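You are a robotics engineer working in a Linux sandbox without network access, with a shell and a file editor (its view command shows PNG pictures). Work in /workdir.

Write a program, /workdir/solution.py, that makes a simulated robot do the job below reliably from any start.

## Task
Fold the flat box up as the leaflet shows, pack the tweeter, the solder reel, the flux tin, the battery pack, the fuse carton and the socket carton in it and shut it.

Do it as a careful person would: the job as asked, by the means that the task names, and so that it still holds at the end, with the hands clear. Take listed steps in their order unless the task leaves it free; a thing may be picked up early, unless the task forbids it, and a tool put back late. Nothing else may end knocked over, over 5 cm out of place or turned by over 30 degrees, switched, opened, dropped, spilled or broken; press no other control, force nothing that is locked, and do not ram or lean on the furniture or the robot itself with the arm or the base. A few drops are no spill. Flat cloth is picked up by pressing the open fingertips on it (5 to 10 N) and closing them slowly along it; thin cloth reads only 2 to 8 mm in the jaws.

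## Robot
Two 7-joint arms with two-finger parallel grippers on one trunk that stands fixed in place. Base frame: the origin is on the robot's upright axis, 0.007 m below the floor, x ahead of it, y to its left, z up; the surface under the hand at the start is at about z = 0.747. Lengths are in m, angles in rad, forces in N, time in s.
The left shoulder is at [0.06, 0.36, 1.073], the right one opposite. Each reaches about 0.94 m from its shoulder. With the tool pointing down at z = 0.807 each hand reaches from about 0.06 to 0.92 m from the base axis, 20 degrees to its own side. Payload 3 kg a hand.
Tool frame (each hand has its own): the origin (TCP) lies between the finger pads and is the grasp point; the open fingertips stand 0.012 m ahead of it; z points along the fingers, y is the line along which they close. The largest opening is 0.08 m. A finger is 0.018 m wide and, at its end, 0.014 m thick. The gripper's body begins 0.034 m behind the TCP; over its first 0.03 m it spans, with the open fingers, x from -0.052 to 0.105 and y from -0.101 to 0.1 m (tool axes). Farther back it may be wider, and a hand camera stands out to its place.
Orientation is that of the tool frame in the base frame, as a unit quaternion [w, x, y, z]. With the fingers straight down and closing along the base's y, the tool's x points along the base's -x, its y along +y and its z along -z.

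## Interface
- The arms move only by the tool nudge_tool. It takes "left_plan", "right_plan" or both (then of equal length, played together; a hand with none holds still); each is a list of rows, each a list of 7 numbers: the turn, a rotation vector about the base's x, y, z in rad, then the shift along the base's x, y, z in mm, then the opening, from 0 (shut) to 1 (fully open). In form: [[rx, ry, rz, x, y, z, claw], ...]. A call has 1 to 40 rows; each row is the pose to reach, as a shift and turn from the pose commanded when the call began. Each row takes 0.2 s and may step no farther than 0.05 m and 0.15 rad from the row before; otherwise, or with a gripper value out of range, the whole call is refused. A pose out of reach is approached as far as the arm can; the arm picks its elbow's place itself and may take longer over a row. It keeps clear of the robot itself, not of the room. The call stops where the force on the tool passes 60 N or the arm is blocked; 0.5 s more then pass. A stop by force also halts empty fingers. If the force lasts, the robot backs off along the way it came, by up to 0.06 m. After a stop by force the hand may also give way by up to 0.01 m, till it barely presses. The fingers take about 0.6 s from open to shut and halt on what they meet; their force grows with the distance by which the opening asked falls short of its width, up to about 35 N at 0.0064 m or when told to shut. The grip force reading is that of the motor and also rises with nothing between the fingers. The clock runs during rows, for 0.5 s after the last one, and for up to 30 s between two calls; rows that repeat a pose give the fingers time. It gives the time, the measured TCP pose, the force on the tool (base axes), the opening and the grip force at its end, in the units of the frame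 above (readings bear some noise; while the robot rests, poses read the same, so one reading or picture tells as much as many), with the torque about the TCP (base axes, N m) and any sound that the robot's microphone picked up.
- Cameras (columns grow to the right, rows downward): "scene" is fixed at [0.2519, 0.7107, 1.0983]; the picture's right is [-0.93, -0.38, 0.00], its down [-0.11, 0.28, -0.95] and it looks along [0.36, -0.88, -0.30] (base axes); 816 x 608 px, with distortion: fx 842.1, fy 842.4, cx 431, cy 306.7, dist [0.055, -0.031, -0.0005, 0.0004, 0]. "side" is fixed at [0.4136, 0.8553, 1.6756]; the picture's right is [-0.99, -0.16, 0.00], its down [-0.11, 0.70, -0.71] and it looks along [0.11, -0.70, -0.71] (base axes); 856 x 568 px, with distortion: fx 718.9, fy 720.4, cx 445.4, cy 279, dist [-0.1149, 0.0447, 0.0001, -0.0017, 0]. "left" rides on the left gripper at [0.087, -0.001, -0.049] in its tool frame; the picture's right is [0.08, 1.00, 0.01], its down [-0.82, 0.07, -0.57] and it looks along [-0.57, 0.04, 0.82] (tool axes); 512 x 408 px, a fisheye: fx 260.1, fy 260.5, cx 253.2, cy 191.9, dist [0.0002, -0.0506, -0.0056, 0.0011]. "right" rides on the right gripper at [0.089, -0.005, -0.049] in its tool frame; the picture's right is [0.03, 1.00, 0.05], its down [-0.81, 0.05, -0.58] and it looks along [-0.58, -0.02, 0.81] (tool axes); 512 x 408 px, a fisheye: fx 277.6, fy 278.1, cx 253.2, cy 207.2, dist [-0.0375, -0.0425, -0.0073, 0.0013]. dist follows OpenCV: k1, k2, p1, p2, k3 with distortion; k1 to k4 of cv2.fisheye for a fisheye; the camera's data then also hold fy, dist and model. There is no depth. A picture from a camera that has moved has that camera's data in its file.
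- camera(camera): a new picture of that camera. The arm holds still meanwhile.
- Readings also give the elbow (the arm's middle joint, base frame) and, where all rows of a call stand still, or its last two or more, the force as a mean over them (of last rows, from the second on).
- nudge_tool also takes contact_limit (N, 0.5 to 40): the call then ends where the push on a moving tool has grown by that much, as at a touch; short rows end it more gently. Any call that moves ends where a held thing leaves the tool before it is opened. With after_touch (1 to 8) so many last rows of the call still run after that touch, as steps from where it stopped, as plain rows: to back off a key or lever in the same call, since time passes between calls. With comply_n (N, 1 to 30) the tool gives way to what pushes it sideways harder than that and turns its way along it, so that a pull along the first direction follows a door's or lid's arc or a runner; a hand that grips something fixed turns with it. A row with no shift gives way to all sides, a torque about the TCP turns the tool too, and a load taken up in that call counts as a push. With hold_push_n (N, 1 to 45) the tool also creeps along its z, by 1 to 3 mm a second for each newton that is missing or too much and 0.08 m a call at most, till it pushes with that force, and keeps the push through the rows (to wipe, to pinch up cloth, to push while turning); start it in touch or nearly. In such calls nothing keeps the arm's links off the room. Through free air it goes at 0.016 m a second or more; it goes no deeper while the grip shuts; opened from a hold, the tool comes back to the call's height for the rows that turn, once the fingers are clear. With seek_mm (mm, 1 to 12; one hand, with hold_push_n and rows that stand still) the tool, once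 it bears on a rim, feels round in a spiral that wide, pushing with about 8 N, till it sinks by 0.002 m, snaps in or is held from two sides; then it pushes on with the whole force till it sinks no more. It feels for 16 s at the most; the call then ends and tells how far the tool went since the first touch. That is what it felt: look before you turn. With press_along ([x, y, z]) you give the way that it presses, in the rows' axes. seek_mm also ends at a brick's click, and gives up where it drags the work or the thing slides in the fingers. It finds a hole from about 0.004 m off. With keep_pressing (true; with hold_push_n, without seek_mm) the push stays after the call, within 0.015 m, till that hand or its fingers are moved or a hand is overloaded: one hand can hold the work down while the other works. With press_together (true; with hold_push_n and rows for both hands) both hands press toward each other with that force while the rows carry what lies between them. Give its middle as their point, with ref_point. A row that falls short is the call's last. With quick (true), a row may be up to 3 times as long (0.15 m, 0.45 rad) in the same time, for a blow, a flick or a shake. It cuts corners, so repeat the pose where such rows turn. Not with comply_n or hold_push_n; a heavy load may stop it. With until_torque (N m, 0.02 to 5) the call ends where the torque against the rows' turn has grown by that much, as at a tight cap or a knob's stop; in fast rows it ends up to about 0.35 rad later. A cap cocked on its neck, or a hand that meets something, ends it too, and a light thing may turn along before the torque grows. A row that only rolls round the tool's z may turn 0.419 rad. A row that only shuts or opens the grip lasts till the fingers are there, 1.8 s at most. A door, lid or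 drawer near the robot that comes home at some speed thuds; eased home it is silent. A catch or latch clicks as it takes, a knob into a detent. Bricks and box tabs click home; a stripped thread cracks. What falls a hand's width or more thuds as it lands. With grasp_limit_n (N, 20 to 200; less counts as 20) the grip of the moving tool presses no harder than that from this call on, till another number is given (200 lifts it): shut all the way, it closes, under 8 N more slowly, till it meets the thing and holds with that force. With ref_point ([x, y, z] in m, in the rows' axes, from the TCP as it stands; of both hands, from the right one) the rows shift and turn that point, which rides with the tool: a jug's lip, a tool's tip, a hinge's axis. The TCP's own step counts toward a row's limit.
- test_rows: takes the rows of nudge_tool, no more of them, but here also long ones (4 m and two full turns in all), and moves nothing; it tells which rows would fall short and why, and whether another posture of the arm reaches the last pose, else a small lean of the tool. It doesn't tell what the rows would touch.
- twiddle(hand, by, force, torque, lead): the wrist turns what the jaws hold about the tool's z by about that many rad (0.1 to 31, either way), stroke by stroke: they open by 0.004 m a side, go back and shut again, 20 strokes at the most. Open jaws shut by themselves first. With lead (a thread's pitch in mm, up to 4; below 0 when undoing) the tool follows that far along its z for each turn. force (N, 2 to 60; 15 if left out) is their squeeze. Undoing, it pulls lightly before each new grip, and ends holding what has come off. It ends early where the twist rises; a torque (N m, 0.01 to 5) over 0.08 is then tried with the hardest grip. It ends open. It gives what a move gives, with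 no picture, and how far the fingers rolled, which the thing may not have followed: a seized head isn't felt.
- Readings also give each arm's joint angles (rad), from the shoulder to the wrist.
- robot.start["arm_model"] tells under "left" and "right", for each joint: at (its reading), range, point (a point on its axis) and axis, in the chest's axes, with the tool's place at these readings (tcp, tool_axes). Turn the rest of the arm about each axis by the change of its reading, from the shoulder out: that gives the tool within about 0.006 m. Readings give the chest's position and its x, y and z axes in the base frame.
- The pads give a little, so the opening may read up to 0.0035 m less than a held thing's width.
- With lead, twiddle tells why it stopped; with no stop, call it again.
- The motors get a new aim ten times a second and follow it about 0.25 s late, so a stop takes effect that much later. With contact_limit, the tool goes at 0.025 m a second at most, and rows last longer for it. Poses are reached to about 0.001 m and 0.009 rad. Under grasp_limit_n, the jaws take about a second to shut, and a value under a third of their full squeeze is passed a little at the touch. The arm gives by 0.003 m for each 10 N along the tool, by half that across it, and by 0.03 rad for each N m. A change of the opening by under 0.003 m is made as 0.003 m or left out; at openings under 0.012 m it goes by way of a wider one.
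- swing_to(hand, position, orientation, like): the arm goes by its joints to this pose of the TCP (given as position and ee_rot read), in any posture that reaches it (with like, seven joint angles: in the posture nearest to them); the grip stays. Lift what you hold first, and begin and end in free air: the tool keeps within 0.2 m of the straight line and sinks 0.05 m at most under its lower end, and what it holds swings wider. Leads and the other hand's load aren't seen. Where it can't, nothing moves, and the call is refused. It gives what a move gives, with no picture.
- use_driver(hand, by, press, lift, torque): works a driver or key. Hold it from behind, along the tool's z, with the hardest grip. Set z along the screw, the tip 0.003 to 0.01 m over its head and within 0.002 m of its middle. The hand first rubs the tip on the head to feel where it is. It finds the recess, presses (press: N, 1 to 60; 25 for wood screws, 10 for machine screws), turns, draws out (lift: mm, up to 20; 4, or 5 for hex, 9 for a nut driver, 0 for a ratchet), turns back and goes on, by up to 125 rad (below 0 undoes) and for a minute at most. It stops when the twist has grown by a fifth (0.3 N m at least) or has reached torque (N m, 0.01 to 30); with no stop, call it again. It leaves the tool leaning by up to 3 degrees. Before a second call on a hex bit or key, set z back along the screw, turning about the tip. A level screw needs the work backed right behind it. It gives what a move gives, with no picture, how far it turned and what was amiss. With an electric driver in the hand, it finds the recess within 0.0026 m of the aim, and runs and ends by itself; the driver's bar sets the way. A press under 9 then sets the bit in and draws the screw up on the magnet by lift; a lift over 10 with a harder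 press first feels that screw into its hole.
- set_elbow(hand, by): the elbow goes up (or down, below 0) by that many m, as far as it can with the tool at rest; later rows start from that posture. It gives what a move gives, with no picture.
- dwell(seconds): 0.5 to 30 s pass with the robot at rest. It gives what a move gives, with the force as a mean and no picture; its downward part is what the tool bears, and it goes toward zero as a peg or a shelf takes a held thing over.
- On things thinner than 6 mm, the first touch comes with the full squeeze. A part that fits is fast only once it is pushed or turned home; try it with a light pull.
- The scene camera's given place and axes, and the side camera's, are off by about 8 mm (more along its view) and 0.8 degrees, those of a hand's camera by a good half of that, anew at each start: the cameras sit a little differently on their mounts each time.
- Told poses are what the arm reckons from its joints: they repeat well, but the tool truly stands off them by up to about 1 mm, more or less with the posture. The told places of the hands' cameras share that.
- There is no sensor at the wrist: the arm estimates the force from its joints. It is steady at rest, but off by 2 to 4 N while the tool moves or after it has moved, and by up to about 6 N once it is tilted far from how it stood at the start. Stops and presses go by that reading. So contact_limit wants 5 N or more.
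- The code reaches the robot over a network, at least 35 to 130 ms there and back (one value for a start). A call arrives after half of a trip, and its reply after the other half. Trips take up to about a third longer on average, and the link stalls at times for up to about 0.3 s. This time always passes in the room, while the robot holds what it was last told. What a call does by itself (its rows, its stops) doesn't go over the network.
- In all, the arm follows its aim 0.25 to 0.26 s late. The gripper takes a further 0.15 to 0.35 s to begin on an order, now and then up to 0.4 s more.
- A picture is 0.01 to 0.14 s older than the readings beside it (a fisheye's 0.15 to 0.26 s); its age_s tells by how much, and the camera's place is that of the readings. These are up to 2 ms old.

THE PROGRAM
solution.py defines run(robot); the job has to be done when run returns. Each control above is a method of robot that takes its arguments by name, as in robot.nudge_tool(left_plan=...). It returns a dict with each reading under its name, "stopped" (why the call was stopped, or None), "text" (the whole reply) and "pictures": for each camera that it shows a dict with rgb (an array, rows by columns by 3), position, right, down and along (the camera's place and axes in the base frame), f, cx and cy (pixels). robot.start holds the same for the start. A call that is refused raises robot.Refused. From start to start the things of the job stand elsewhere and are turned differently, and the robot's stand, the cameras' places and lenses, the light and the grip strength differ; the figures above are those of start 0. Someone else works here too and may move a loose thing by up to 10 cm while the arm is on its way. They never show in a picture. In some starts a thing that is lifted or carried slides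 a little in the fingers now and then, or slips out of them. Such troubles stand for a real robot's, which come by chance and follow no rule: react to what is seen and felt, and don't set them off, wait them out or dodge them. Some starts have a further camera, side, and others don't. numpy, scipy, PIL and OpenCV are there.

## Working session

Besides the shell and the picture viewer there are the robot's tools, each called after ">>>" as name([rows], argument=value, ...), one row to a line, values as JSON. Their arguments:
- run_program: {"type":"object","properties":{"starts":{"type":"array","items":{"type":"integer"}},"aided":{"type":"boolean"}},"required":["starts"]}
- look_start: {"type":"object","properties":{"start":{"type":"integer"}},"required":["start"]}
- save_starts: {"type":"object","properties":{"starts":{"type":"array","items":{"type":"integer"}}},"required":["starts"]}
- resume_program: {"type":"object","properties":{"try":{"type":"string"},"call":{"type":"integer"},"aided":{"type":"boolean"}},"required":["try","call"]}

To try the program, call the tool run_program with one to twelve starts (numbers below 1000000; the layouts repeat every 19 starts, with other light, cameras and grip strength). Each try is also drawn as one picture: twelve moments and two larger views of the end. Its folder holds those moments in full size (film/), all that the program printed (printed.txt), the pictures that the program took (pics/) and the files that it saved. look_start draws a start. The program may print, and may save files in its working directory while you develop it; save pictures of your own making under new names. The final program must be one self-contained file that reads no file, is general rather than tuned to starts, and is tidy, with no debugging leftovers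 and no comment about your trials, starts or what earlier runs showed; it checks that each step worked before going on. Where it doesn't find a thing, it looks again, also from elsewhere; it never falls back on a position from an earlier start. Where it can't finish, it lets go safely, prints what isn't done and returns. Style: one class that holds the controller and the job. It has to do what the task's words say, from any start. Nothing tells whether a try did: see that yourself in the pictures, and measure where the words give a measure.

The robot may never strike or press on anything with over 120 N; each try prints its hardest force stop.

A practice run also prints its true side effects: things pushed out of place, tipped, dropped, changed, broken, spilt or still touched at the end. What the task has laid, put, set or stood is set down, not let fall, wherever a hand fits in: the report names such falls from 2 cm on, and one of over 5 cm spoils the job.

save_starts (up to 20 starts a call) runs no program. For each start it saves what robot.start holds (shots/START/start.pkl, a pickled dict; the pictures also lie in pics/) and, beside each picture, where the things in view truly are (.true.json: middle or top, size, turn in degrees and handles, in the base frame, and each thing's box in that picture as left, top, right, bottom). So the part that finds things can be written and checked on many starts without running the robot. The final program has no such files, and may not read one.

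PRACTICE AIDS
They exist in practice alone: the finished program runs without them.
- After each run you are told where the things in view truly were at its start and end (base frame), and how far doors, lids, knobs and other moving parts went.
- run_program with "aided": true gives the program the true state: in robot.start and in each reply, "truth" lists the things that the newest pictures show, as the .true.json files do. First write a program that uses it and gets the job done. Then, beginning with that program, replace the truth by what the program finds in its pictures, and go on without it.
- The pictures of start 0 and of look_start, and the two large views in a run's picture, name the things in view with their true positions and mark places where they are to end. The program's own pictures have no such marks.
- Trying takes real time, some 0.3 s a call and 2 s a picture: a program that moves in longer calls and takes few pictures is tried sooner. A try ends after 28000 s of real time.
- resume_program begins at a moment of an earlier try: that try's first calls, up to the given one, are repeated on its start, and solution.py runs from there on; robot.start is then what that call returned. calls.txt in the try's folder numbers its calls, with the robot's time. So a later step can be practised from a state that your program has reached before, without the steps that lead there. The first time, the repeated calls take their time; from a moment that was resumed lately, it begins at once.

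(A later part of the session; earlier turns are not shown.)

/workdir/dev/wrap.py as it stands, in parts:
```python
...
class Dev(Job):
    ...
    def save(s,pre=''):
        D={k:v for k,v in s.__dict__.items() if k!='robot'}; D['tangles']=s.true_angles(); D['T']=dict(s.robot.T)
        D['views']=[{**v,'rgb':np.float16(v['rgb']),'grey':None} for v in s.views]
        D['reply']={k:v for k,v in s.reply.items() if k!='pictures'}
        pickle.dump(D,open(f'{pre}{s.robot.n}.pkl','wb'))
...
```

```bash
cd /workdir && sed -n 420,780p dev/job.py
```

```text
            return True

    def close_up(self, hand, place):
        """Looks down on this place from close by, with the other hand out of the way."""
        def over(point):
            reach, home = from_shoulder(hand, point)
            x, y, _ = to_frame(self.bench, SHOULDERS[hand] - turn(Z, home)[:, 0] * np.clip(reach + 20, 300, 785))
            return to_base(self.bench, [x, min(y, -135), 130]), facing(home), WIDE

        other = HANDS[hand == 'left']
        self.move({other: [(SHOULDERS[other] * .95 + [380, 0, self.box[2] + 250], facing(180), WIDE)], hand: [over(self.aim[hand][0])]})
        return self.look_from({hand: over(place)})[0]

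    def refit(self, view, name, span):
        """Updates a part's frame and size, if it shows in this picture within the span of where it was."""
        others = [place for other, (place, _) in self.parts.items() if other != name]
        found = fit_part(view, name, self.parts[name][0], self.wood, others, span)
        if found:
            self.parts[name] = found
        return bool(found)

    def sight(self, name):
        """Finds a part exactly, and its neighbours: where it was, else in the box, else anywhere. Returns the hand that is over it.

        Two views have to agree on its place, which they do not for a likeness of it that stands higher.
        """
        tried, guesses = [], [self.box]
        for k in range(10):
            if name not in self.parts and guesses:
                self.parts[name] = guesses.pop(), ROUGH_SIZE
            if name not in self.parts:
                self.spot_parts(self.look_around(k % 3 * 60), tried)
            if name not in self.parts:
                continue
            place, size = self.parts[name]
            hand = HANDS[int(place[1] < 0)]
            view = self.close_up(hand, place)
            tried.append(place)
            if not self.refit(view, name, 135):
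                del self.parts[name]
                continue
            self.heights[(apart(CELLS, place) < 48) & (self.heights < TALL)] = 0
            if apart(self.parts[name][0], place) < (25 if size is ROUGH_SIZE else 10):
                for other, (at, _) in self.parts.items():
                    if other != name and apart(at, place) < 110:
                        self.refit(view, other, 55)
                return hand
        raise RuntimeError(f'the {name} was not found')

    def sight_all(self):
        for name in self.loose:
            self.achieve(f'finding the {name}', self.sight, name)
        self.hindered = False

    def take(self, hand, name):
        """Grips a part where there is most room. Returns whether that grip is fit for packing."""
        place, size = self.parts[name]
        breadth = np.median(size)  # a part on its side is hard to tell from one that lies flat
        reach, home = from_shoulder(hand, place)
        stretch = np.interp(reach, (255, 300, 790, 830, 862), (-14, 0, 0, 11, 24))
        tip, obstacles, grips = place[:3] + 6 * Z, self.obstacles(name), []
        edges = to_base(self.box, folded(self.angles)[0])
        for by, slack in product(range(0, 360, 10 if size[0] == size[1] else 90), (22, 12)):
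            swivel, width = abs((place[3] + by - home + 180) % 360 - 180), size[0] if by % 180 else breadth
            for lean in [stretch / cosd(swivel)] * bool(swivel < 50) if stretch else (0, -15, 15) * bool(swivel < 110):
                heading, short = turn(Z, place[3] + by), np.interp(lean, (24, 28), (0, 11))
                grip, fit = (tip + short * heading[:, 0], heading @ facing(0, min(lean, 24)), width + slack), not lean and width <= breadth
                balked = sum(np.linalg.norm(tip - other[0]) < 15 and np.linalg.norm(turn_between(grip, other) * [3, 3, 1]) < .6
                             for other in self.balked)
                merit = min(room(obstacles, grip), 12) + slack / 5 - swivel / 50 - abs(lean) / 9 + (7 + 4 * self.regrips[name]) * fit - 15 * balked
                if not straddles(edges, grip):
                    grips.append((merit, width, grip, fit))
        if not grips:
            raise RuntimeError(f'there is no room to grip the {name}')
        _, width, grip, fit = max(grips, key=lambda entry: entry[0])
        self.balked.append(grip)
        self.hover({hand: grip})
        self.lower({hand: grip})
        self.balked.pop()
        if 'carton' in name:
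            self.close_gently(hand, width)
        else:
            self.move({hand: [opened(grip, 0)] * 3}, grasp_limit_n=20)
        if not min(size) - 8 < self.measured(hand)[2] < width + 6:
            raise RuntimeError(f'the {name} was missed')
        return fit

    def close_gently(self, hand, width):
        """Closes the jaws to less than a millimetre under a carton's true width; beyond that they would crush it.

        They only move by whole millimetres, so each try starts from an opening whose fraction quick orders have changed.
        """
        pose, widest, stalls = self.aim[hand], width + 4.5, 0
        while widest > 15 and stalls < 60:
            wider = opened(raised(pose, 1.5), np.clip(pose[2], widest + 11, widest + 17))
            with suppress(RuntimeError):
                self.move({hand: [wider, opened(pose, widest + 4)] * 5}, grasp_limit_n=200)
            self.wait(.7)
            gap = self.measured(hand)[2]
            gap -= np.floor(gap - widest + .48 + stalls / 100)
            self.move({hand: [opened(pose, gap)] * 3 + [opened(raised(pose, 3), gap)] * 2})
            if self.reply[hand + '_gripper_force'] > .75:
                return
            gap = max(gap, self.measured(hand)[2])
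            widest, stalls = (gap, 0) if gap < widest else (widest, stalls + 1)
        raise RuntimeError('the carton was missed')

    def carry(self, hand, name, goal):
        """Takes the held part just over what lies between and sets it down. If the goal is taken, it puts the part back and returns True."""
        obstacles, taken = self.obstacles(name), False
        obstacles[obstacles[:, 2] >= self.box[2] + TALL, 2] = self.box[2] + 70
        for end in (opened(goal, self.aim[hand][2]), self.aim[hand]):
            way = [blend(self.aim[hand], end, share) for share in np.linspace(0, 1, int(np.linalg.norm(end[0] - self.aim[hand][0]) / 25) + 2)]
            distances = apart(obstacles, np.array([[tip] for tip, _, _ in way]))
            levels = np.max(obstacles[:, 2] - .5 * np.maximum(distances - 55, 0), axis=1, initial=self.box[2] + 12) + 23
            way = [raised(pose, level - pose[0][2]) for pose, level in zip(way, levels)]
            try:
                self.move({hand: way[:1]}, 15)
                self.move({hand: way[1:]})
                self.lower({hand: end})
                break
            except RuntimeError as stop:
                print(f'Carrying the {name}: {stop}')
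                if 'left the tool' in str(stop) or np.linalg.norm(self.aim[hand][0] - end[0]) < 10:
                    break
                self.balked.append(end)
                taken = True
        self.parts[name] = np.r_[self.aim[hand][0][:2], self.box[2], 180], ROUGH_SIZE
        free = opened(self.aim[hand], self.measured(hand)[2] + 12)
        self.move({hand: [free] * 3 + [raised(free, 25)]}, 7, grasp_limit_n=200)
        self.move({hand: [raised(free, 90)]}, 20)
        return taken

    def clear_away(self, name):
        def harmless():
            return name in self.parts and not self.in_the_way(self.parts[name][0][:3], 34)

        if not harmless():
            hand = self.sight(name)
            if not harmless():
                self.take(hand, name)
                self.set_aside(hand, name)
                self.sight(name)
        return harmless()

    def obstacles(self, but):
        """Points on top of all that stands on the bench, but for one part."""
        return np.concatenate([(CELLS + np.multiply.outer(self.box[2] + self.heights, Z))[self.heights > 0],
                               to_base(self.box, folded(self.angles)[0] + CARD / 2 * Z),
                               *[rim_of(*part) for name, part in self.parts.items() if name != but]])

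    # ------------------------------------------------------------ making room

    def clutter(self, frame, low, high):
        return within(low, frame, CELLS[self.heights > 0], 10).sum() + 5 * within(high, frame, CELLS[self.heights >= TALL], 1).sum()

    def work_place(self):
        """The frame in which both arms reach all round the blank: square to the bench, near its front edge.

        The depths on offer keep the near panels' edges well off the bench's edge, on which a fingertip would catch.
        """
        def frame(depth, y):
            edge = self.bench[0] - (y - self.bench[1]) * sind(self.bench[3]) / cosd(self.bench[3])
            return np.array([edge + depth, y, self.box[2], self.box[3] + (self.bench[3] - self.box[3] + 90) % 180 - 90])

        def cost(place):
            reach = from_shoulder('right', to_base(place, [[-175, 0, 0], [-165, 214, 0]]))[0].max()
            return (abs(place[0] - 520) + abs(place[1] - (30 if self.fore == 'left' else -80)) + 4 * max(reach - 772, 0)
                    + self.clutter(place, *FOLDING_ZONES))

        return min((frame(depth, y) for depth in (190, 175, 160, 112, 100, 88) for y in range(-150, 111, 10)), key=cost)

    def in_the_way(self, points, margin):
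        zones = MOVING_ZONES if self.off_station() else FOLDING_ZONES[0]
        swept = [within(zones, frame, points, margin) for frame in np.linspace(self.box, self.station, 12)]
        return within(FOLDING_ZONES[0], self.station, points, margin) | np.any(swept, axis=0)

    def off_station(self):
        return (abs(self.box - self.station) > [25, 40, 9, 9]).any()

    def make_room(self):
        """Moves the loose parts out of the way. If a hand has met something, it first looks whether they have been moved."""
        self.inspect()
        if self.hindered:
            self.sight_all()
        for name in self.loose:
            self.achieve(f'moving the {name} aside', self.clear_away, name)

    def set_aside(self, hand, name):
        """Sets the held part down on the nearest bare wood that is out of the way and leaves room to grip it."""
        taken = np.zeros(self.heights.shape, bool)
        cells = np.int32(np.round((self.obstacles(name) - CELLS[0, 0])[:, :2] / CELL))
        taken[tuple(np.clip(cells, 0, np.array(taken.shape) - 1).T)] = True
        reach, home = from_shoulder(hand, CELLS)
        spare = np.min([CELL * ndimage.distance_transform_edt(~taken) - 62,
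                        CELL * ndimage.distance_transform_edt(self.heights < TALL) - 130,
                        -to_frame(self.bench, CELLS)[..., 0] - 55, 760 - reach, reach - 330], axis=0)
        tip, tool, _ = self.aim[hand]
        cost = apart(CELLS, tip) - 30 * np.minimum(spare, 0) + 1e4 * self.in_the_way(CELLS, 44)
        cost += sum(500 * (apart(CELLS, other[0]) < 60) for other in self.balked)
        best = np.unravel_index(cost.argmin(), cost.shape)
        pitch = np.degrees(np.arcsin(tool[2, 0]))
        self.carry(hand, name, (CELLS[best] + tip[2] * Z, turn(Z, home[best]) @ facing(0, -pitch), 0))

    def slide_box(self):
        """Slides the box to its station: by the front wall once that stands, before that between a finger at each end."""
        def beside(off, up=0):
            return {hand: pusher(0, finger=np.sign(y))(abs(y) + off, up + max(1, .6 + 9 * abs(sind(sways[hand]))), NARROW, 4, sways[hand])
                    for hand, y in ends.items()}

        self.make_room()
        self.inspect()
        if (abs(self.box - self.station) < [8, 15, 9, 3]).all():
            return True
        if self.clicks:
            hold = {self.fore: on_front_wall()}
            self.grip_front_wall()
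        else:
            ends = {self.fore: -177, self.aft: 319}
            sways = {hand: np.interp(from_shoulder(hand, to_base(self.box, y * Y))[0], (280, 400, 700), (16, 0, -10)) for hand, y in ends.items()}
            hold = beside(-2.5)
            self.come_down(beside(8, 4))
            self.work({hand: [beside(8)[hand], hold[hand]] for hand in HANDS}, 4)
        frames = np.linspace(self.box, self.station, 21)
        try:
            self.move({hand: [pose_to_base(frame, pose) for frame in frames] for hand, pose in hold.items()}, 10, contact_limit=40)
            self.box = frames[-1]
        finally:
            if self.aft in hold:
                self.part_hands(*np.outer([15, -15], unit(self.aim[self.fore][0] - self.aim[self.aft][0])))
        self.rise()

    def move_back(self):
        """Moves the packed box to where a hand has room to lean toward the robot."""
        self.station = min((self.station + [by, 0, 0, 0] for by in (0, *range(20, 130, 10))),
                           key=lambda place: abs(place[0] - 560) + self.clutter(place, *SHUTTING_ZONES))
        return self.slide_box()

    # ------------------------------------------------------------ folding

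    def pin(self, hand, pose, force=20):
        """Holds the box down, with fingertips that touch it in this pose."""
        self.come_down({hand: raised(pose, 5)})
        unloaded = self.reply[hand + '_contact_force'][2]
        self.work({hand: [raised(pose, -9)]}, 4)
        missing = force + unloaded - self.reply[hand + '_contact_force'][2]
        if missing > 3:
            self.work({hand: [raised(pose, -9 - min(missing / 1.7, 8))]}, 4)

    def expect(self, spans):
        """Notes the shapes that a fold toward these spans may leave."""
        self.outcomes = [{name: (1 - share) * self.angles[name] + share * np.mean(span) for name, span in spans.items()} for share in (.5, .8, 1)]

    def crease(self, spans, fold, *arguments):
        """Makes a fold, till its creases are seen to rest within these spans. If it was made in vain, the finger goes in lower."""
        self.inspect()
        made, self.made = self.made, False
        if made and all(low < self.angles[name] < high for name, (low, high) in spans.items()):
            self.outcomes, self.dip = [], 0
            return True
        self.dip = (self.dip + made) % 3
        self.keep_station()
        self.expect(spans)
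        fold(*arguments)
        self.made = True

    def keep_station(self):
        self.make_room()
        self.inspect()
        if self.off_station():
            self.achieve('moving the box within reach', self.slide_box)

    def raise_edge(self, hand, pose, crease, length, top=48, tilt=3):
        """Walks a flat panel's edge up the back of a finger, and swings the panel up by it.

        Short panels need a firm push, which is gauged by how far the arm flexes.
        """
        edge, flex = crease + length, np.clip(280 / length, 3, 5.5)
        bite, low = 2 * flex, 2 - self.dip
        self.come_down({hand: pose(edge + 8, 4, NARROW)})
        self.work({hand: [pose(edge + 8, -1, NARROW, 4, 0), pose(edge - 6, -1, NARROW, 4, 0), pose(edge - 6, low, NARROW, 0, 0)]}, 4)
        for _ in range(3 if length < 50 else 2):
            self.work({hand: [pose(edge - bite + abs(twist) / 10, low, NARROW, sway=sway + tilt, twist=twist) for sway, twist in WALK]})
            bite += np.clip(2 * (flex - apart(self.measured(hand)[0], self.aim[hand][0])), 0, flex / 2)
        arc = [pose(crease + length * cosd(angle) - np.interp(angle, (20, 48), (bite, 7.5)),
                    max(low, length * sind(angle) - 6 - length / 45), NARROW, sway=0)
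               for angle in (0, 14, *range(20, top, 10), top)]
        self.work({hand: arc}, max(3, length / 14))

    def side_pusher(self, hand, y, stagger=0, swivel=0):
        """The left hand takes the near side and the right hand the far one; they lean apart, for their wrists to pass."""
        mirror, s = (1 if each == 'left' else -1 for each in (self.fore, hand))
        return pusher(mirror * (swivel - 90 * s), (y - mirror * s * stagger) * Y, mirror, -13)

    def fold_side(self, s, y, crease, length):
        """Folds up a side wall or a wing with one hand, while the other holds the blank down across from it."""
        hand, other = HANDS[::s]
        push, hold = self.side_pusher(hand, y, 28), self.side_pusher(other, y, 48, 20)(52, CARD + 1, lean=2.5)
        ready = {each: [self.side_pusher(each, y, 70)(135 - gap / 2, 90, gap)] for each, gap in ((hand, NARROW), (other, WIDE))}
        self.work(ready)
        for each in HANDS:
            self.tuck_elbow(each)
        self.pin(other, hold, 28)
        self.raise_edge(hand, push, crease, length, tilt=-3)
        self.spread(hand)
        self.work({hand: [push(crease + 33, length - 14, NARROW)] * 3}, 8)
        self.work({hand: [push(crease + 35, 55, NARROW)] + ready[hand], other: [raised(hold, 55)] + ready[other]}, 20)

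    def stand_sides(self):
        """Sets the side walls upright. One that has not come up may lie too low for the fingers, and is folded anew."""
        if self.made:
            self.inspect()
            for s, name in zip((1, -1), UPRIGHT):
                if self.angles[name] < 60:
                    self.made = False
                    self.achieve('folding a side anew', self.crease, {name: (33, 70)}, self.fold_side, s, 0, 96.5, 45.5)
        return self.crease(UPRIGHT, self.set_sides)

    def set_sides(self):
        """Bends both side walls far over, so that they spring back upright."""
        push = {hand: self.side_pusher(hand, 0) for hand in HANDS}
        self.come_down({hand: pose(139, 25, NARROW) for hand, pose in push.items()})
        self.work({hand: [pose(120, 26, NARROW), pose(88, 26)] for hand, pose in push.items()}, 5)
        self.work({hand: [pose(*on_face(96.5, 36, angle), lean=-6) for angle in (135, 144, 153)] for hand, pose in push.items()}, 5)
        self.wait(4)
        self.work({hand: [pose(76, 52, lean=-6), pose(90, 95)] for hand, pose in push.items()}, 10)

    def pin_floor(self, force=20):
        self.pin(self.aft, (np.array([0, 60, CARD + 2]), facing(90, 0, 14), WIDE), force)

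    def pin_front_wall(self, x):
        self.pin(self.fore, (np.array([x, -78, 50]), facing(-90, 0, -14), WIDE))

    def grip_front_wall(self):
        self.come_down({self.fore: opened(on_front_wall(), 30)})
        self.work({self.fore: [on_front_wall()] * 4}, grasp_limit_n=25)
        if not 5 < self.measured(self.fore)[2] < 14:
            raise RuntimeError('the front wall was missed')

    def fold_ear(self, name, top):
        """Swings an ear in with the shut fingers, far enough that it springs back square."""
        s, end, _ = np.sign(CREASES[name][0])
        hand = self.fore if end < 0 else self.aft
        hinge = np.array([s * (98.5 - 1.5 * end), end * 78.4, 24])

        def pose(angle, off=0):
            along, behind = np.array([-s * sind(angle), end * cosd(angle), 0]), np.array([s * cosd(angle), end * sind(angle), 0])
            off += 4.5 + 11 * abs(cosd(angle)) + 6 * abs(sind(angle))
            return hinge + 42 * along + off * behind, facing(90 * end, 0, 10 * end), 0

        self.keep_station()
        if end < 0:
            self.pin_floor()
        else:
            self.pin_front_wall(-20 * s)
        self.come_down({hand: pose(0, 8)})
        self.work({hand: [pose(angle) for angle in np.linspace(0, top, 11)]}, 12)
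        self.wait(4)
        self.work({hand: [pose(angle) for angle in np.linspace(top, 70, 5)] + [raised(pose(70), 60)]}, 20)
        self.rise()
        view, = self.look_from({hand: pose_to_base(self.box, ((60 * s, 100 * end, 135), facing(90 * end, 0, 10 * end), WIDE))})
```

```bash
cd /workdir && sed -n 780,1090p dev/job.py
```

```text
        view, = self.look_from({hand: pose_to_base(self.box, ((60 * s, 100 * end, 135), facing(90 * end, 0, 10 * end), WIDE))})
        self.angles[name] = ear_angle(view, self.box, self.angles, name)
        return self.angles[name] > top / 2

    def lock_front(self):
        """The front wall is locked once both of its tabs have clicked, and it is felt to stand after it was let go."""
        if self.clicks > 1:
            self.angles, self.outcomes = {**self.angles, **dict.fromkeys(LATCHED, 89.0)}, []
            self.inspect()
            self.grip_front_wall()
            self.rise()
            return True
        self.inspect()
        if self.outcomes and not self.clicks:
            self.unfold_front()
        self.keep_station()
        self.fold_front()

    def unfold_front(self):
        """Lays a front wall that has sprung back flat again, for a fresh start."""
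        self.pin_floor()
        way = [(np.array([0, y, z]), facing(0), WIDE) for y, z in ((-88, 42), (-155, 38), (-180, 25), (-195, 12), (-200, 1))]
        self.come_down({self.fore: way[0]})
        self.work({self.fore: way}, 5)
        self.wait(4)
        self.rise()
        self.angles.update(front=0.0, top=0.0, inner=0.0)
        self.clicks, self.outcomes = 0, []

    def fold_front(self):
        """Raises the front wall and rolls the inner wall over the ears."""
        push = pusher(0, finger=-1)
        self.pin_floor(25)
        self.expect(LATCHED)
        self.raise_edge(self.fore, push, 81.5, 95.5, 68)
        for out, z, lean in ((79, 86, 0), (63, 84, 0), (53, 75, 0), (52, 66, -4), (48, 57, -8), (46, 49, -10), (47, 40, -8)):
            self.work({self.fore: [push(out, z, lean=lean)] * 3}, 6)
        self.work({self.aft: [((0, 60, 20), facing(90, 0, 14), WIDE), ((0, 200, 100), facing(90), WIDE)]}, 15)
        for out, z, lean in ((52, 34, -5), (50, 20, 0), (54, 9, 0), (58, 5, 0)):
            self.squeeze([push(out - FINGER, z, 84.5 - out, lean)])
        for _ in range(ATTEMPTS):
            self.press_tabs()
            if self.clicks > 1:
                break
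        free = np.array([0, -78, 13]), facing(0, -15), WIDE
        self.squeeze([free] * 3 + [raised(free, 25)])
        self.rise()

    def press_tabs(self):
        """Squeezes the double wall shut, in several bites if its tabs drag, and presses them home with the palm.

        Firm jaws hold the tabs over their slots, but may bear the push themselves; slack ones let the inner wall sink.
        """
        def palm(z, gap):
            return (0, -78, z), facing(0, -15), gap

        low = (0, -78, 6.5), facing(0), 0
        for _ in range(12):
            self.squeeze([low] * 6)
            thickness = self.measured(self.fore)[2]
            self.squeeze([opened(low, thickness + 4)] * 3)
            if thickness < 10:
                break
        for gap in (0, thickness, thickness + 1, thickness + 4):
            self.squeeze([palm(10, thickness + 4)] * 3)
            self.squeeze([palm(9, gap)] * 6, 20)
            for z in (3, -2, -5, -7, -9):
                if self.reply[self.fore + '_contact_force'][2] < 39:
                    self.squeeze([palm(z, gap)], 20)
            self.squeeze([palm(5, gap)], 20)
        self.squeeze([palm(11, 13), opened(low, 13)])

    def squeeze(self, way, force=200):
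        """Moves the fore hand slowly about the double wall, whose giving way reads as a lost grip."""
        for _ in range(3):
            try:
                return self.work({self.fore: way}, 4, grasp_limit_n=force)
            except RuntimeError as stop:
                if 'left the tool' not in str(stop):
                    raise

    def fold_back(self):
        """Raises the back wall. The box is tilted for a moment, for a finger to get under the flat lid's end."""
        arc = [at_lid_end(slope, 192.5, 31 - slope / 8) for slope in range(27, 118, 9)]
        self.grip_front_wall()
        self.come_down({self.aft: pushing(330, 57, 18, -100)})
        self.work({self.fore: [on_front_wall(tilt) for tilt in range(0, 15, 2)]})
        self.work({self.aft: [pushing(295, 57, 18, -100)]}, 10)
        self.work({self.fore: [on_front_wall(tilt) for tilt in range(14, -1, -2)] + [raised(on_front_wall(), -4)]})
        self.work({self.aft: arc}, 12)
        self.work({self.aft: arc[:1:-1] + [raised(arc[2], 100)]}, 20)
        self.rise()

    def lay_out_lid(self):
        """Lays the lid on the bench again, for its wings and flap."""
        push = pusher(0, -45 * X)
        arc = [push(radius * cosd(angle) - 25.5, CARD + radius * sind(angle)) for angle, radius in (
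            (80, 212), (65, 208), (50, 200), (35, 192), (20, 190), (8, 190), (2, 190))]
        self.work({self.aft: [push(10, 255)]})
        self.pin_front_wall(0)
        self.work({self.aft: arc}, 20)
        self.work({self.aft: [push(164.5, 1)]}, 4)
        self.wait(4)
        self.work({self.aft: arc[-2:2:-1]}, 20)
        self.rise()

    def fold_flap(self):
        """Folds the lid's flap only so far that it will spring against the front wall, and so hold the lid shut."""
        push, hold = pusher(0, -35 * X), (np.array([-10, 150, CARD + 2]), facing(-90, 0, -12), WIDE)
        self.work({self.aft: [push(327, 120, NARROW)]})
        self.tuck_elbow(self.aft)
        self.pin(self.fore, hold)
        self.raise_edge(self.aft, push, 279.6, 39.4)
        self.spread(self.aft)
        arc = [push(*on_face(279.6, 31, angle)) for angle in (70, 90, 110, 125)]
        self.work({self.aft: [push(292, 22), *arc]}, 4)
        self.work({self.fore: [raised(hold, 20), ((-10, 120, 90), *hold[1:]), ((0, -40, 90), *hold[1:])]}, 15)
        self.work({self.aft: arc[::-1] + [push(305, 35), push(305, 80)]}, 8)

    # ------------------------------------------------------------ packing and shutting

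    def stowed(self, name):
        """Whether a part was last seen on the box's floor, clear of the other parts and of the slots yet to be filled."""
        def clear_of(other):
            own, slot = np.array([SLOTS[name], SLOTS[other]])
            return apart(inside[name], inside[other]) > 33 if other in inside else apart(inside[name], slot) > min(apart(own, slot) - 7, 51)

        places = {part: to_frame(self.box, place[:3])[:2] for part, (place, _) in self.parts.items()}
        inside = {part: place for part, place in places.items() if (abs(place) < [85, 66]).all()}
        return name in inside and all(clear_of(other) for other in PARTS if other != name)

    def uncover(self, place, wanted=60):
        """Draws the box away from a place beside or under its lid, where no hand has room. Returns whether it did."""
        def clearance(frame):
            return min(off_zones(LID_ZONES, frame, place), wanted)

        goal = max((np.r_[to_base(self.station, -pull * Y), self.station[3] + by]
                    for by, pull in product((0, -20, 20, -35, 35), (0, 70, 140))), key=clearance)
        if within(CARD_ZONES, self.box, place, 1) or clearance(self.box) > clearance(goal) - 20:
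            return False
        self.inspect()
        self.grip_front_wall()
        self.move({self.fore: [pose_to_base(frame, on_front_wall()) for frame in np.linspace(self.box, goal, 9)]}, 10, contact_limit=20)
        self.box = goal
        self.rise()
        return True

    def stow(self, name):
        """Puts a part in its slot. A lost one may be under the lid; one whose slot is taken waits till the box has been tidied."""
        if name not in self.parts:
            self.uncover(to_base(self.box, 280 * Y), 120)
        if not self.stowed(name):
            self.inspect()
        hand = self.sight(name)
        if self.stowed(name):
            return True
        self.made = True
        if self.uncover(self.parts[name][0][:3]):
            return False
        if self.take(hand, name):
            x, y, heading = SLOTS[name]
            z = self.aim[hand][0][2] - self.box[2] + CARD
            return self.carry(hand, name, pose_to_base(self.box, ((x, y, z), facing(heading), 0)))
        self.regrips[name] += 1
        self.set_aside(hand, name)

    def pack(self):
        """Packs the parts that are not seen in the box."""
        view, self.made = self.close_up(self.fore, to_base(self.box, 20 * X)), False
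        missing = [name for name in PARTS if not (self.stowed(name) and self.refit(view, name, 55) and self.stowed(name))]
        for name in missing:
            self.achieve(f'packing the {name}', self.stow, name)
        self.loose = ()
        return not self.made

    def shut(self):
        """Lowers the lid, with its wings and then its flap tucked in, till it lies level and neither the parts nor the flap show."""
        self.inspect()
        level = self.angles['back'] + self.angles['lid'] > 172 and agreement(self.views, self.box, self.angles) > .82
        view, = self.look_from({self.fore: pose_to_base(self.box, ((0, -20, 245), facing(-60), WIDE))})
        floor = to_base(self.box, lattice(np.arange(-80, 81, 4), np.arange(0, 61, 4), [18])[:, :, 0])
        if np.mean(np.ptp(np.nan_to_num(colours(view, floor)), axis=2) > .15) > .02 or self.angles['back'] < 60:
            self.proud = np.inf
            self.keep_station()
            self.set_back()
            self.tuck_wings()
            self.shift_hold()
        elif level and self.proud < 2 and not flap_shows(view, self.box):
            return True
        else:
            self.work({self.fore: [pushing(-160, 160, -20)]})
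            self.come_down({self.aft: astride_back_wall(66, 100)})
        self.tuck_flap()

    def set_back(self):
        """Bends the back wall upright, so that the lid springs back only half way."""
        arc = [at_lid_end(slope, 154.6, 17 - slope / 24) for slope in range(0, 118, 9)]
        self.grip_front_wall()
        self.come_down({self.aft: pushing(315, 10, 18, -100)})
        self.work({self.fore: [raised(on_front_wall(), -4)]})
        self.outcomes = LID_STATES
        self.work({self.aft: arc}, 12)
        self.wait(4)
        self.work({self.aft: arc[:4:-1]}, 20)

    def tuck_wings(self):
        """Swings the lid down with both wings held in, till they lie between the side walls.

        They are clamped where the lid rests, and led so far forward that the back wall stands even if the box slides along.
        """
        def both(*bends):
            return {hand: [shifted(pose(85, *bend), np.interp(sum(bend), (95, 118), (0, -24)) * Y) for bend in bends]
                    for hand, pose in ((self.fore, at_near_wing), (self.aft, astride_far_wing))}

        def clamping():
            return np.subtract(self.reply[self.fore + '_contact_force'], self.reply[self.aft + '_contact_force']) @ axes_of(self.box)[:, 0]

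        rest, free = (44, max(12, self.angles['lid'] - 3)), opened(on_front_wall(), 30)
        swing = [bend for bend in ((55, 20), (66, 29), (76, 34), (82, 36)) if sum(bend) > sum(rest)] + [(92, 38)]
        self.work({self.aft: [astride_far_wing(122, 38, 10, 135), astride_far_wing(122, *rest)]}, 12)
        self.work({self.fore: [free] * 4 + [raised(free, 50), ((0, -150, 110), facing(-90), WIDE)]}, 20, grasp_limit_n=200)
        self.tuck_elbow(self.fore)
        self.work({self.fore: [((150, -100, 120), facing(-100, 15), WIDE), at_near_wing(135, 66, 29), at_near_wing(128, *rest)]})
        try:
            slack = clamping()
            self.work(both(rest), 4)
            if clamping() < slack + 5:
                raise RuntimeError('the wings were missed')
            self.work(both(*swing), 8)
            for bend in np.linspace((92, 41), (90, 64), 9):
                if self.load() < 18:
                    self.work(both(bend), 4)
        finally:
            self.part_hands(axes_of(self.box) @ [45, 0, 0], axes_of(self.box) @ [-15, 0, 8])
        self.box = np.r_[to_base(self.box, -23 * Y), self.box[3]]

    def shift_hold(self):
        """The fore hand holds the lid down while the aft hand goes round to the back wall; sliding there, it would drag the box."""
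        near, far = shifted(at_near_wing(75, 90, 64), [0, 9, 34]), raised(astride_far_wing(100, 90, 64, lean=20), 8)
        self.work({self.fore: [shifted(near, [50, 0, 22]), raised(near, 22), near], self.aft: [far]}, 8)
        self.work({self.aft: [shifted(far, [0, 60, 30]), raised(astride_back_wall(66, 115), 40), astride_back_wall(66, 100)]}, 10)
        self.work({self.fore: [shifted(near, [20, -20, 25]), ((40, -150, 135), facing(-90), WIDE)]}, 20)

    def tuck_flap(self):
        """Squares the box between the hands, guides the flap in behind the front wall, and presses the lid home.

        A lid that has been pressed down before does not spring up again, so its flap is scooped up over the wall.
        """
        if np.isfinite(self.proud):
            lean, approach = -15, [pushing(y, 24, -15) for y in (-130, -108)]
            guide = [pushing(y, z, lean) for y, z in ((-85, 38), (-85, 55), (-63, 55))]
        else:
            lean, approach = -35, [pushing(y, 39, -30) for y in (-125, -84)]
            guide = [pushing(-120, 45, -30)] + [pushing(y, z, lean) for y, z in ((-120, 88), (-92, 82), (-64, 65))]
        self.work({self.fore: [pushing(-150, 135, -20)]})
        self.tuck_elbow(self.fore)
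        self.work({self.fore: [pushing(-145, 80, -30), *approach]}, 8)
        self.work({self.aft: [astride_back_wall(70)]}, 5)
        self.work({self.fore: guide}, 6)
        for lid, y in ((81, -65), (85, -72)):
            self.work({self.aft: [astride_back_wall(lid)], self.fore: [pushing(y, 61, lean)]}, 4)
        self.work({self.fore: [pushing(-100, 65, lean), pushing(-215, 110, -1)]}, 20)
        self.work({self.aft: [astride_back_wall(93)]}, 4)
        self.wait(4)
        self.proud = self.measured(self.aft)[0][2] - self.box[2] - astride_back_wall(90)[0][2]
        self.work({self.aft: [astride_back_wall(85), astride_back_wall(80, 100)]}, 4)
        self.rise()

    # ------------------------------------------------------------ the job

    def steps(self):
        return [('finding the box', self.survey),
                ('moving the box within reach', self.slide_box),
                ('folding the near side', self.crease, {'side+': (33, 70)}, self.fold_side, 1, 0, 96.5, 45.5),
                ('folding the far side', self.crease, {'side-': (33, 70)}, self.fold_side, -1, 0, 96.5, 45.5),
                ('setting the sides upright', self.stand_sides),
                ('folding the near front ear', self.fold_ear, 'front ear+', 138),
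                ('folding the far front ear', self.fold_ear, 'front ear-', 138),
                ('locking the front wall', self.lock_front),
                ('folding the near back ear', self.fold_ear, 'back ear+', 157),
                ('folding the far back ear', self.fold_ear, 'back ear-', 157),
                ('raising the back wall', self.crease, {'back': (25, 70), 'lid': (-10, 45)}, self.fold_back),
                ('laying out the lid', self.crease, {'back': (-10, 16), 'lid': (-6, 22)}, self.lay_out_lid),
                ('folding the near wing', self.crease, {'wing+': (40, 72)}, self.fold_side, 1, 220, 92, 38),
                ('folding the far wing', self.crease, {'wing-': (40, 72)}, self.fold_side, -1, 220, 92, 38),
                ('folding the flap', self.crease, {'flap': (40, 100)}, self.fold_flap),
                ('packing the parts', self.pack),
                ('moving the box back', self.move_back),
                ('shutting the lid', self.shut)]

    def run(self):
        steps = self.steps()
        for k, step in enumerate(steps):
            try:
                self.achieve(*step)
            except TimeoutError as failure:
                self.back_off()
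                return print(f'Gave up {failure}. Not done:', ', '.join(task for task, *_ in steps[k:]))
        print('The box is folded, packed and shut.')
```

```bash
cd /workdir && ls -la --time-style=full-iso runs/172_start*/film.png runs/172_start47500/solution.py solution.py | awk '{print $6,$7,$9}'
```

```text
1970-01-01 00:00:00.000000000 runs/172_start43702/film.png
1970-01-01 00:00:00.000000000 runs/172_start47500/film.png
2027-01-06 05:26:35.622420071 runs/172_start47500/solution.py
1970-01-01 00:00:00.000000000 runs/172_start47501/film.png
1970-01-01 00:00:00.000000000 runs/172_start47503/film.png
1970-01-01 00:00:00.000000000 runs/172_start47504/film.png
1970-01-01 00:00:00.000000000 runs/172_start47505/film.png
1970-01-01 00:00:00.000000000 runs/172_start47508/film.png
1970-01-01 00:00:00.000000000 runs/172_start47509/film.png
1970-01-01 00:00:00.000000000 runs/172_start47511/film.png
1970-01-01 00:00:00.000000000 runs/172_start47512/film.png
1970-01-01 00:00:00.000000000 runs/172_start47513/film.png
1970-01-01 00:00:00.000000000 runs/172_start47515/film.png
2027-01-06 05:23:25.896701060 solution.py
```

View /workdir/runs/172_start47509/film.png

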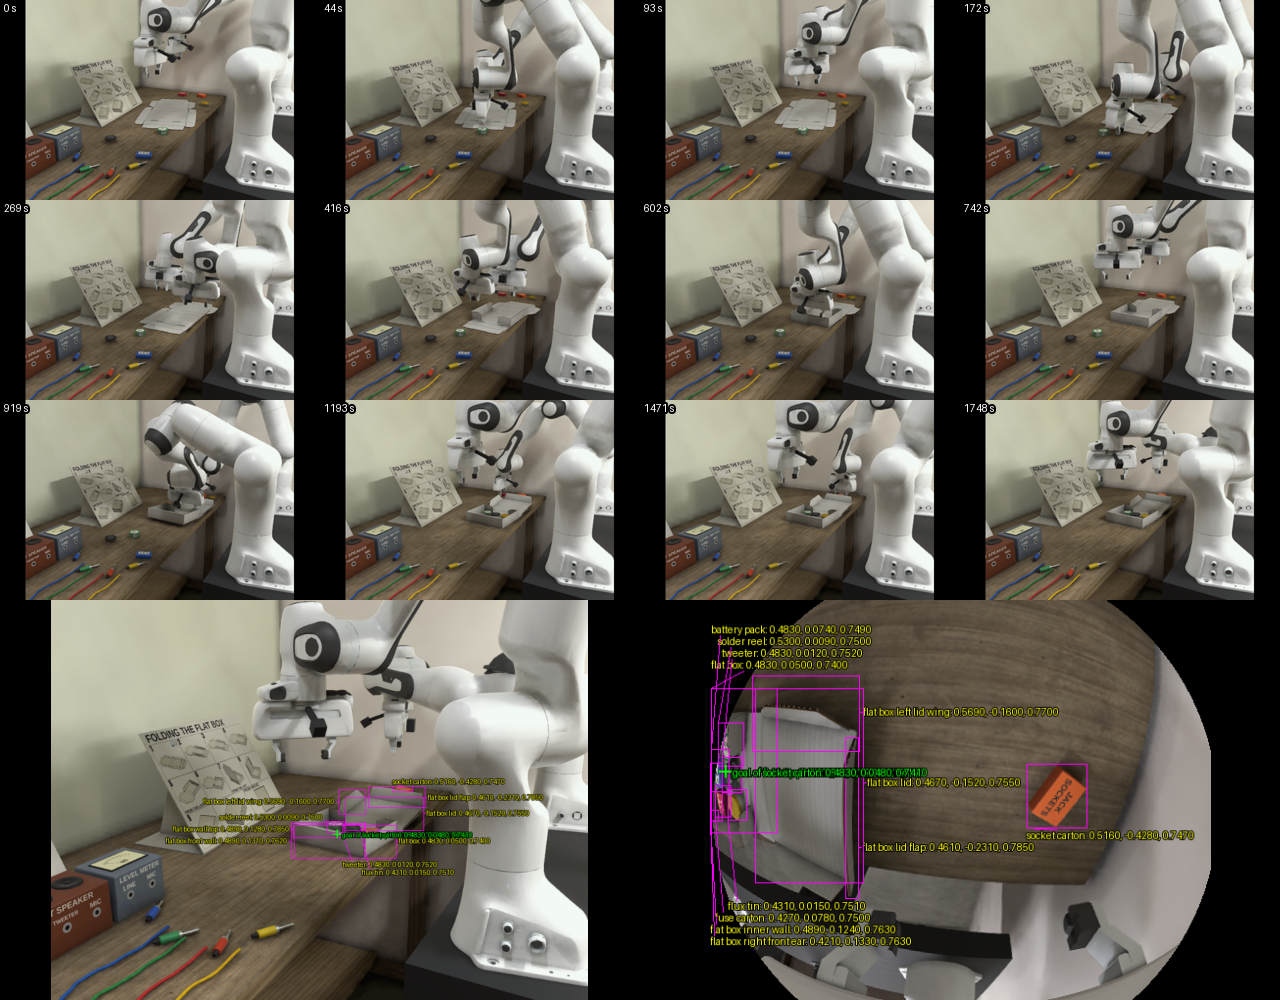

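```bash
cd /workdir && stat -c '%z %n' runs/172_start*/printed.txt | sort; echo; stat -c '%z %n' runs/165_start*/printed.txt | sort | sed -n '1p;$p'; echo; cmp solution.py runs/172_start47500/solution.py && echo "solution.py is the version that was run"
```

```text
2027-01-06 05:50:59.934336462 +0000 runs/172_start47509/printed.txt
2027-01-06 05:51:49.684593936 +0000 runs/172_start47505/printed.txt
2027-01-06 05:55:26.964051960 +0000 runs/172_start47500/printed.txt
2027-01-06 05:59:36.796061091 +0000 runs/172_start47511/printed.txt
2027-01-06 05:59:54.164061725 +0000 runs/172_start47501/printed.txt
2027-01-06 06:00:28.396062977 +0000 runs/172_start47515/printed.txt
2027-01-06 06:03:18.324069187 +0000 runs/172_start47513/printed.txt
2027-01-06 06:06:11.808075528 +0000 runs/172_start47508/printed.txt
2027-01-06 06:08:04.160079634 +0000 runs/172_start47503/printed.txt
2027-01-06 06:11:36.736087404 +0000 runs/172_start43702/printed.txt
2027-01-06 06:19:31.920104772 +0000 runs/172_start47512/printed.txt
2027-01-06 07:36:37.320273826 +0000 runs/172_start47504/printed.txt

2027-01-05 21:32:33.798949155 +0000 runs/165_start39915/printed.txt
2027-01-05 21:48:53.878984976 +0000 runs/165_start36106/printed.txt

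solution.py is the version that was run
```

View /workdir/runs/172_start47511/film.png

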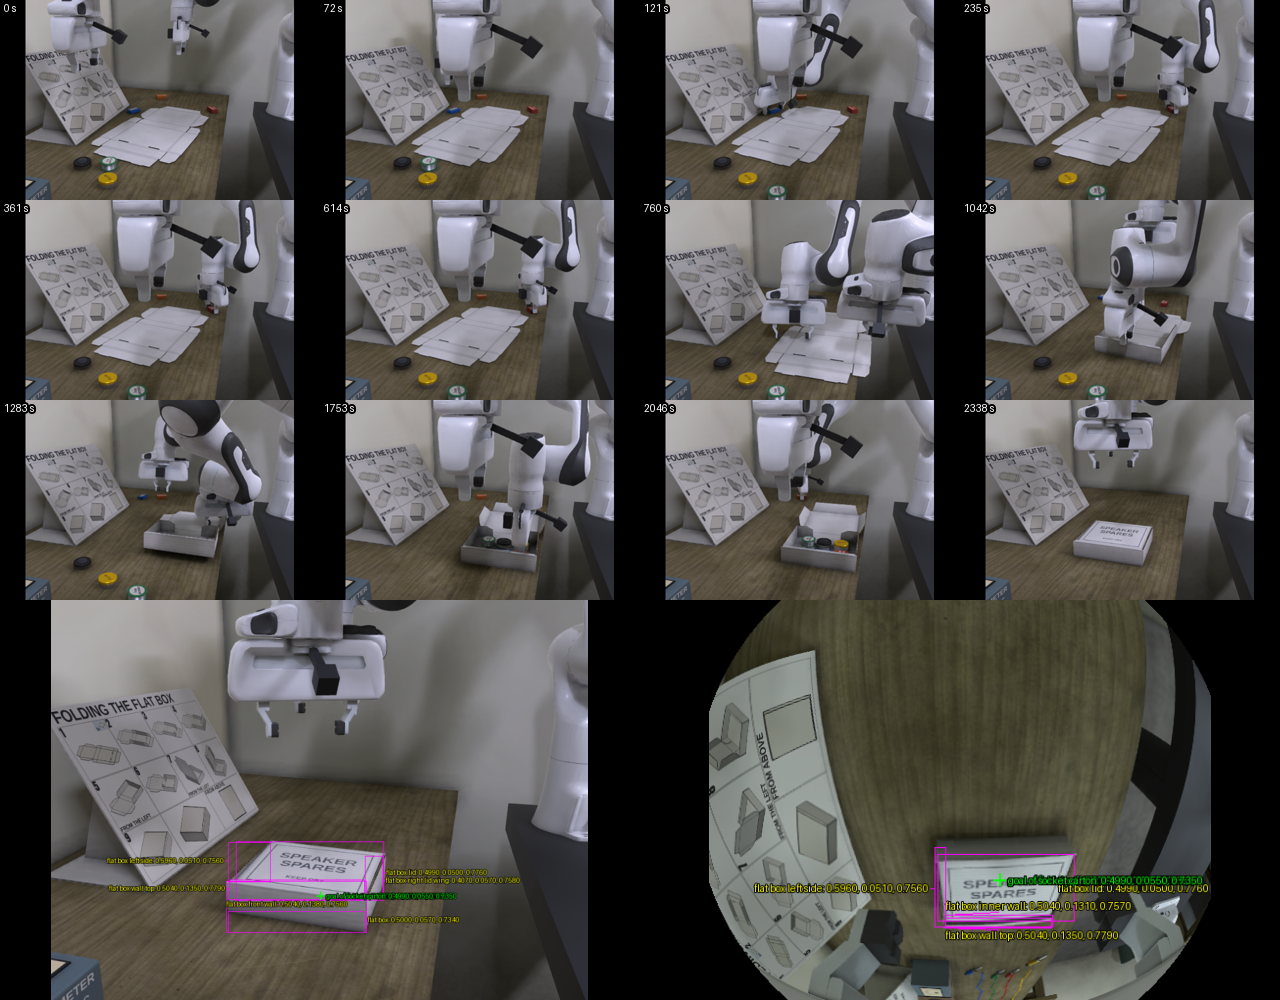

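```bash
cd /workdir && python - <<'E'
import glob
from PIL import Image
p=sorted(glob.glob('runs/172_start47511/pics/*left*.png')+glob.glob('runs/172_start47511/pics/*left*.jpg'))[-8:]
print(p)
W=Image.new('RGB',(512*4,408*2))
for i,f in enumerate(p): W.paste(Image.open(f).convert('RGB').resize((512,408)),(512*(i%4),408*(i//4)))
W.save('/tmp/check47511.png')
E
```

```text
['runs/172_start47511/pics/865_left.png', 'runs/172_start47511/pics/879_left.png', 'runs/172_start47511/pics/883_left.png', 'runs/172_start47511/pics/892_left.png', 'runs/172_start47511/pics/906_left.png', 'runs/172_start47511/pics/908_left.png', 'runs/172_start47511/pics/934_left.png', 'runs/172_start47511/pics/937_left.png']
```

View /tmp/check47511.png

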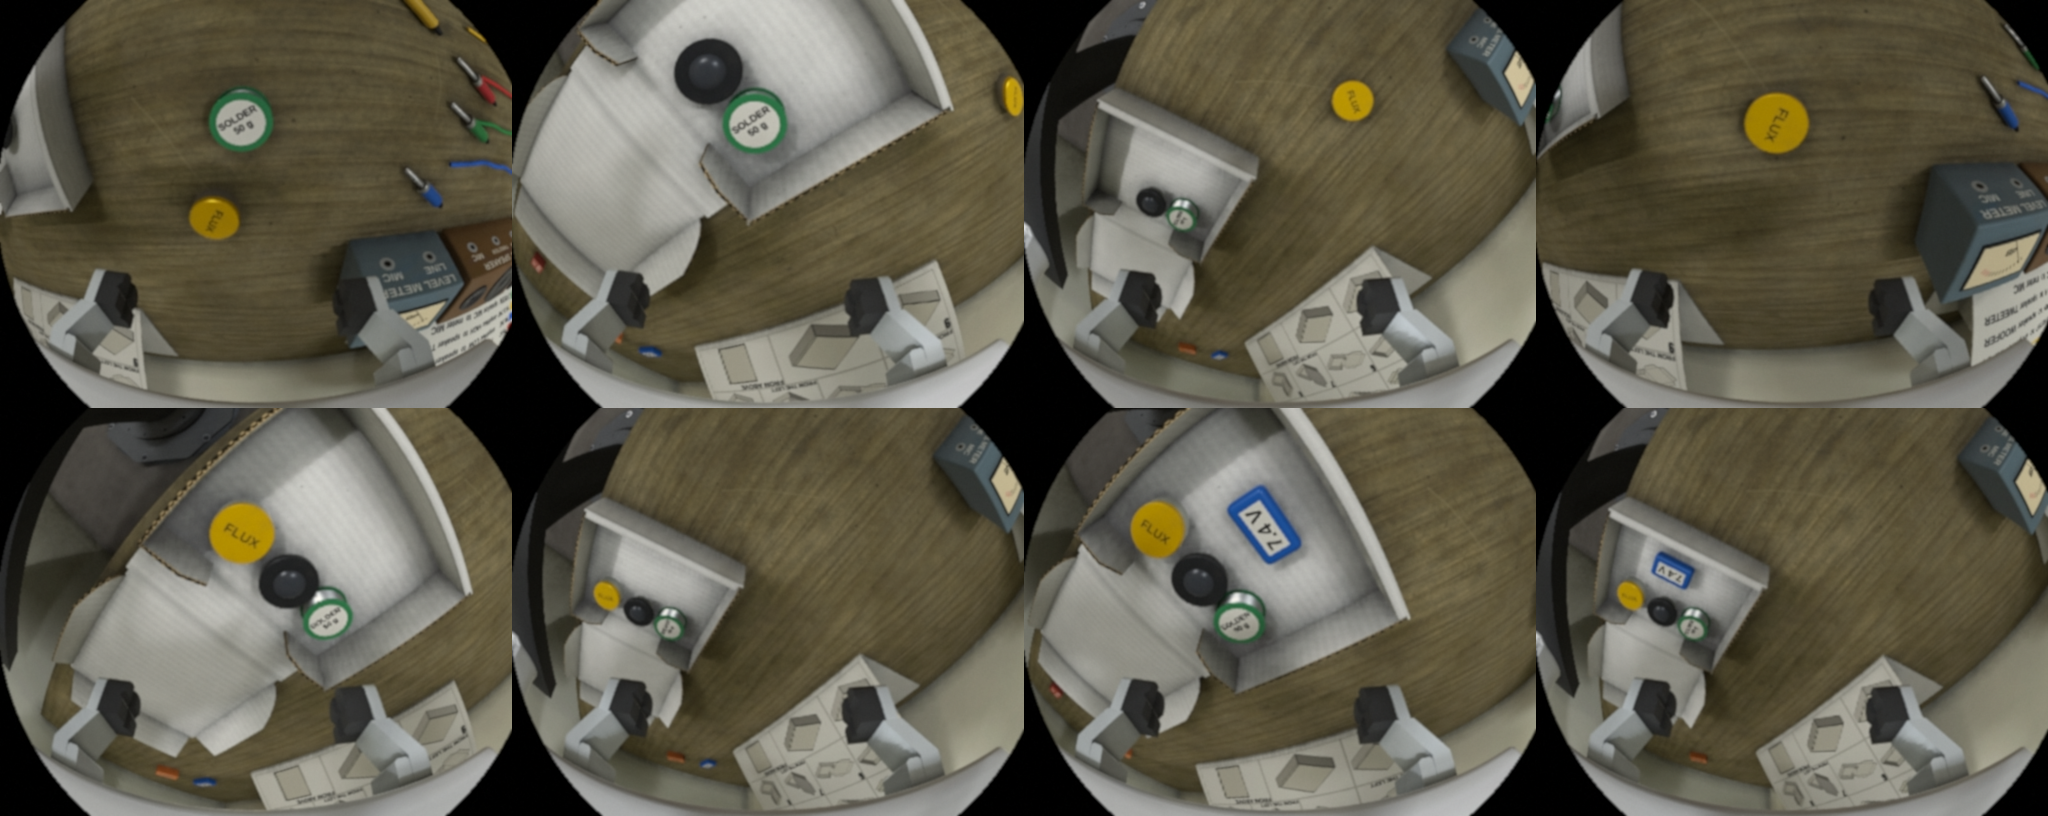

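```bash
cd /workdir && python - <<'E'
import glob,os
from PIL import Image
p=sorted(glob.glob('runs/172_start47511/pics/*left.png'),key=lambda f:int(os.path.basename(f).split('_')[0]))[-8:]
print(p)
W=Image.new('RGB',(512*4,408*2))
for i,f in enumerate(p): W.paste(Image.open(f).convert('RGB').resize((512,408)),(512*(i%4),408*(i//4)))
W.save('/tmp/check47511b.png')
E
```

```text
['runs/172_start47511/pics/1271_left.png', 'runs/172_start47511/pics/1275_left.png', 'runs/172_start47511/pics/1279_left.png', 'runs/172_start47511/pics/1291_left.png', 'runs/172_start47511/pics/1295_left.png', 'runs/172_start47511/pics/1297_left.png', 'runs/172_start47511/pics/1347_left.png', 'runs/172_start47511/pics/1350_left.png']
```

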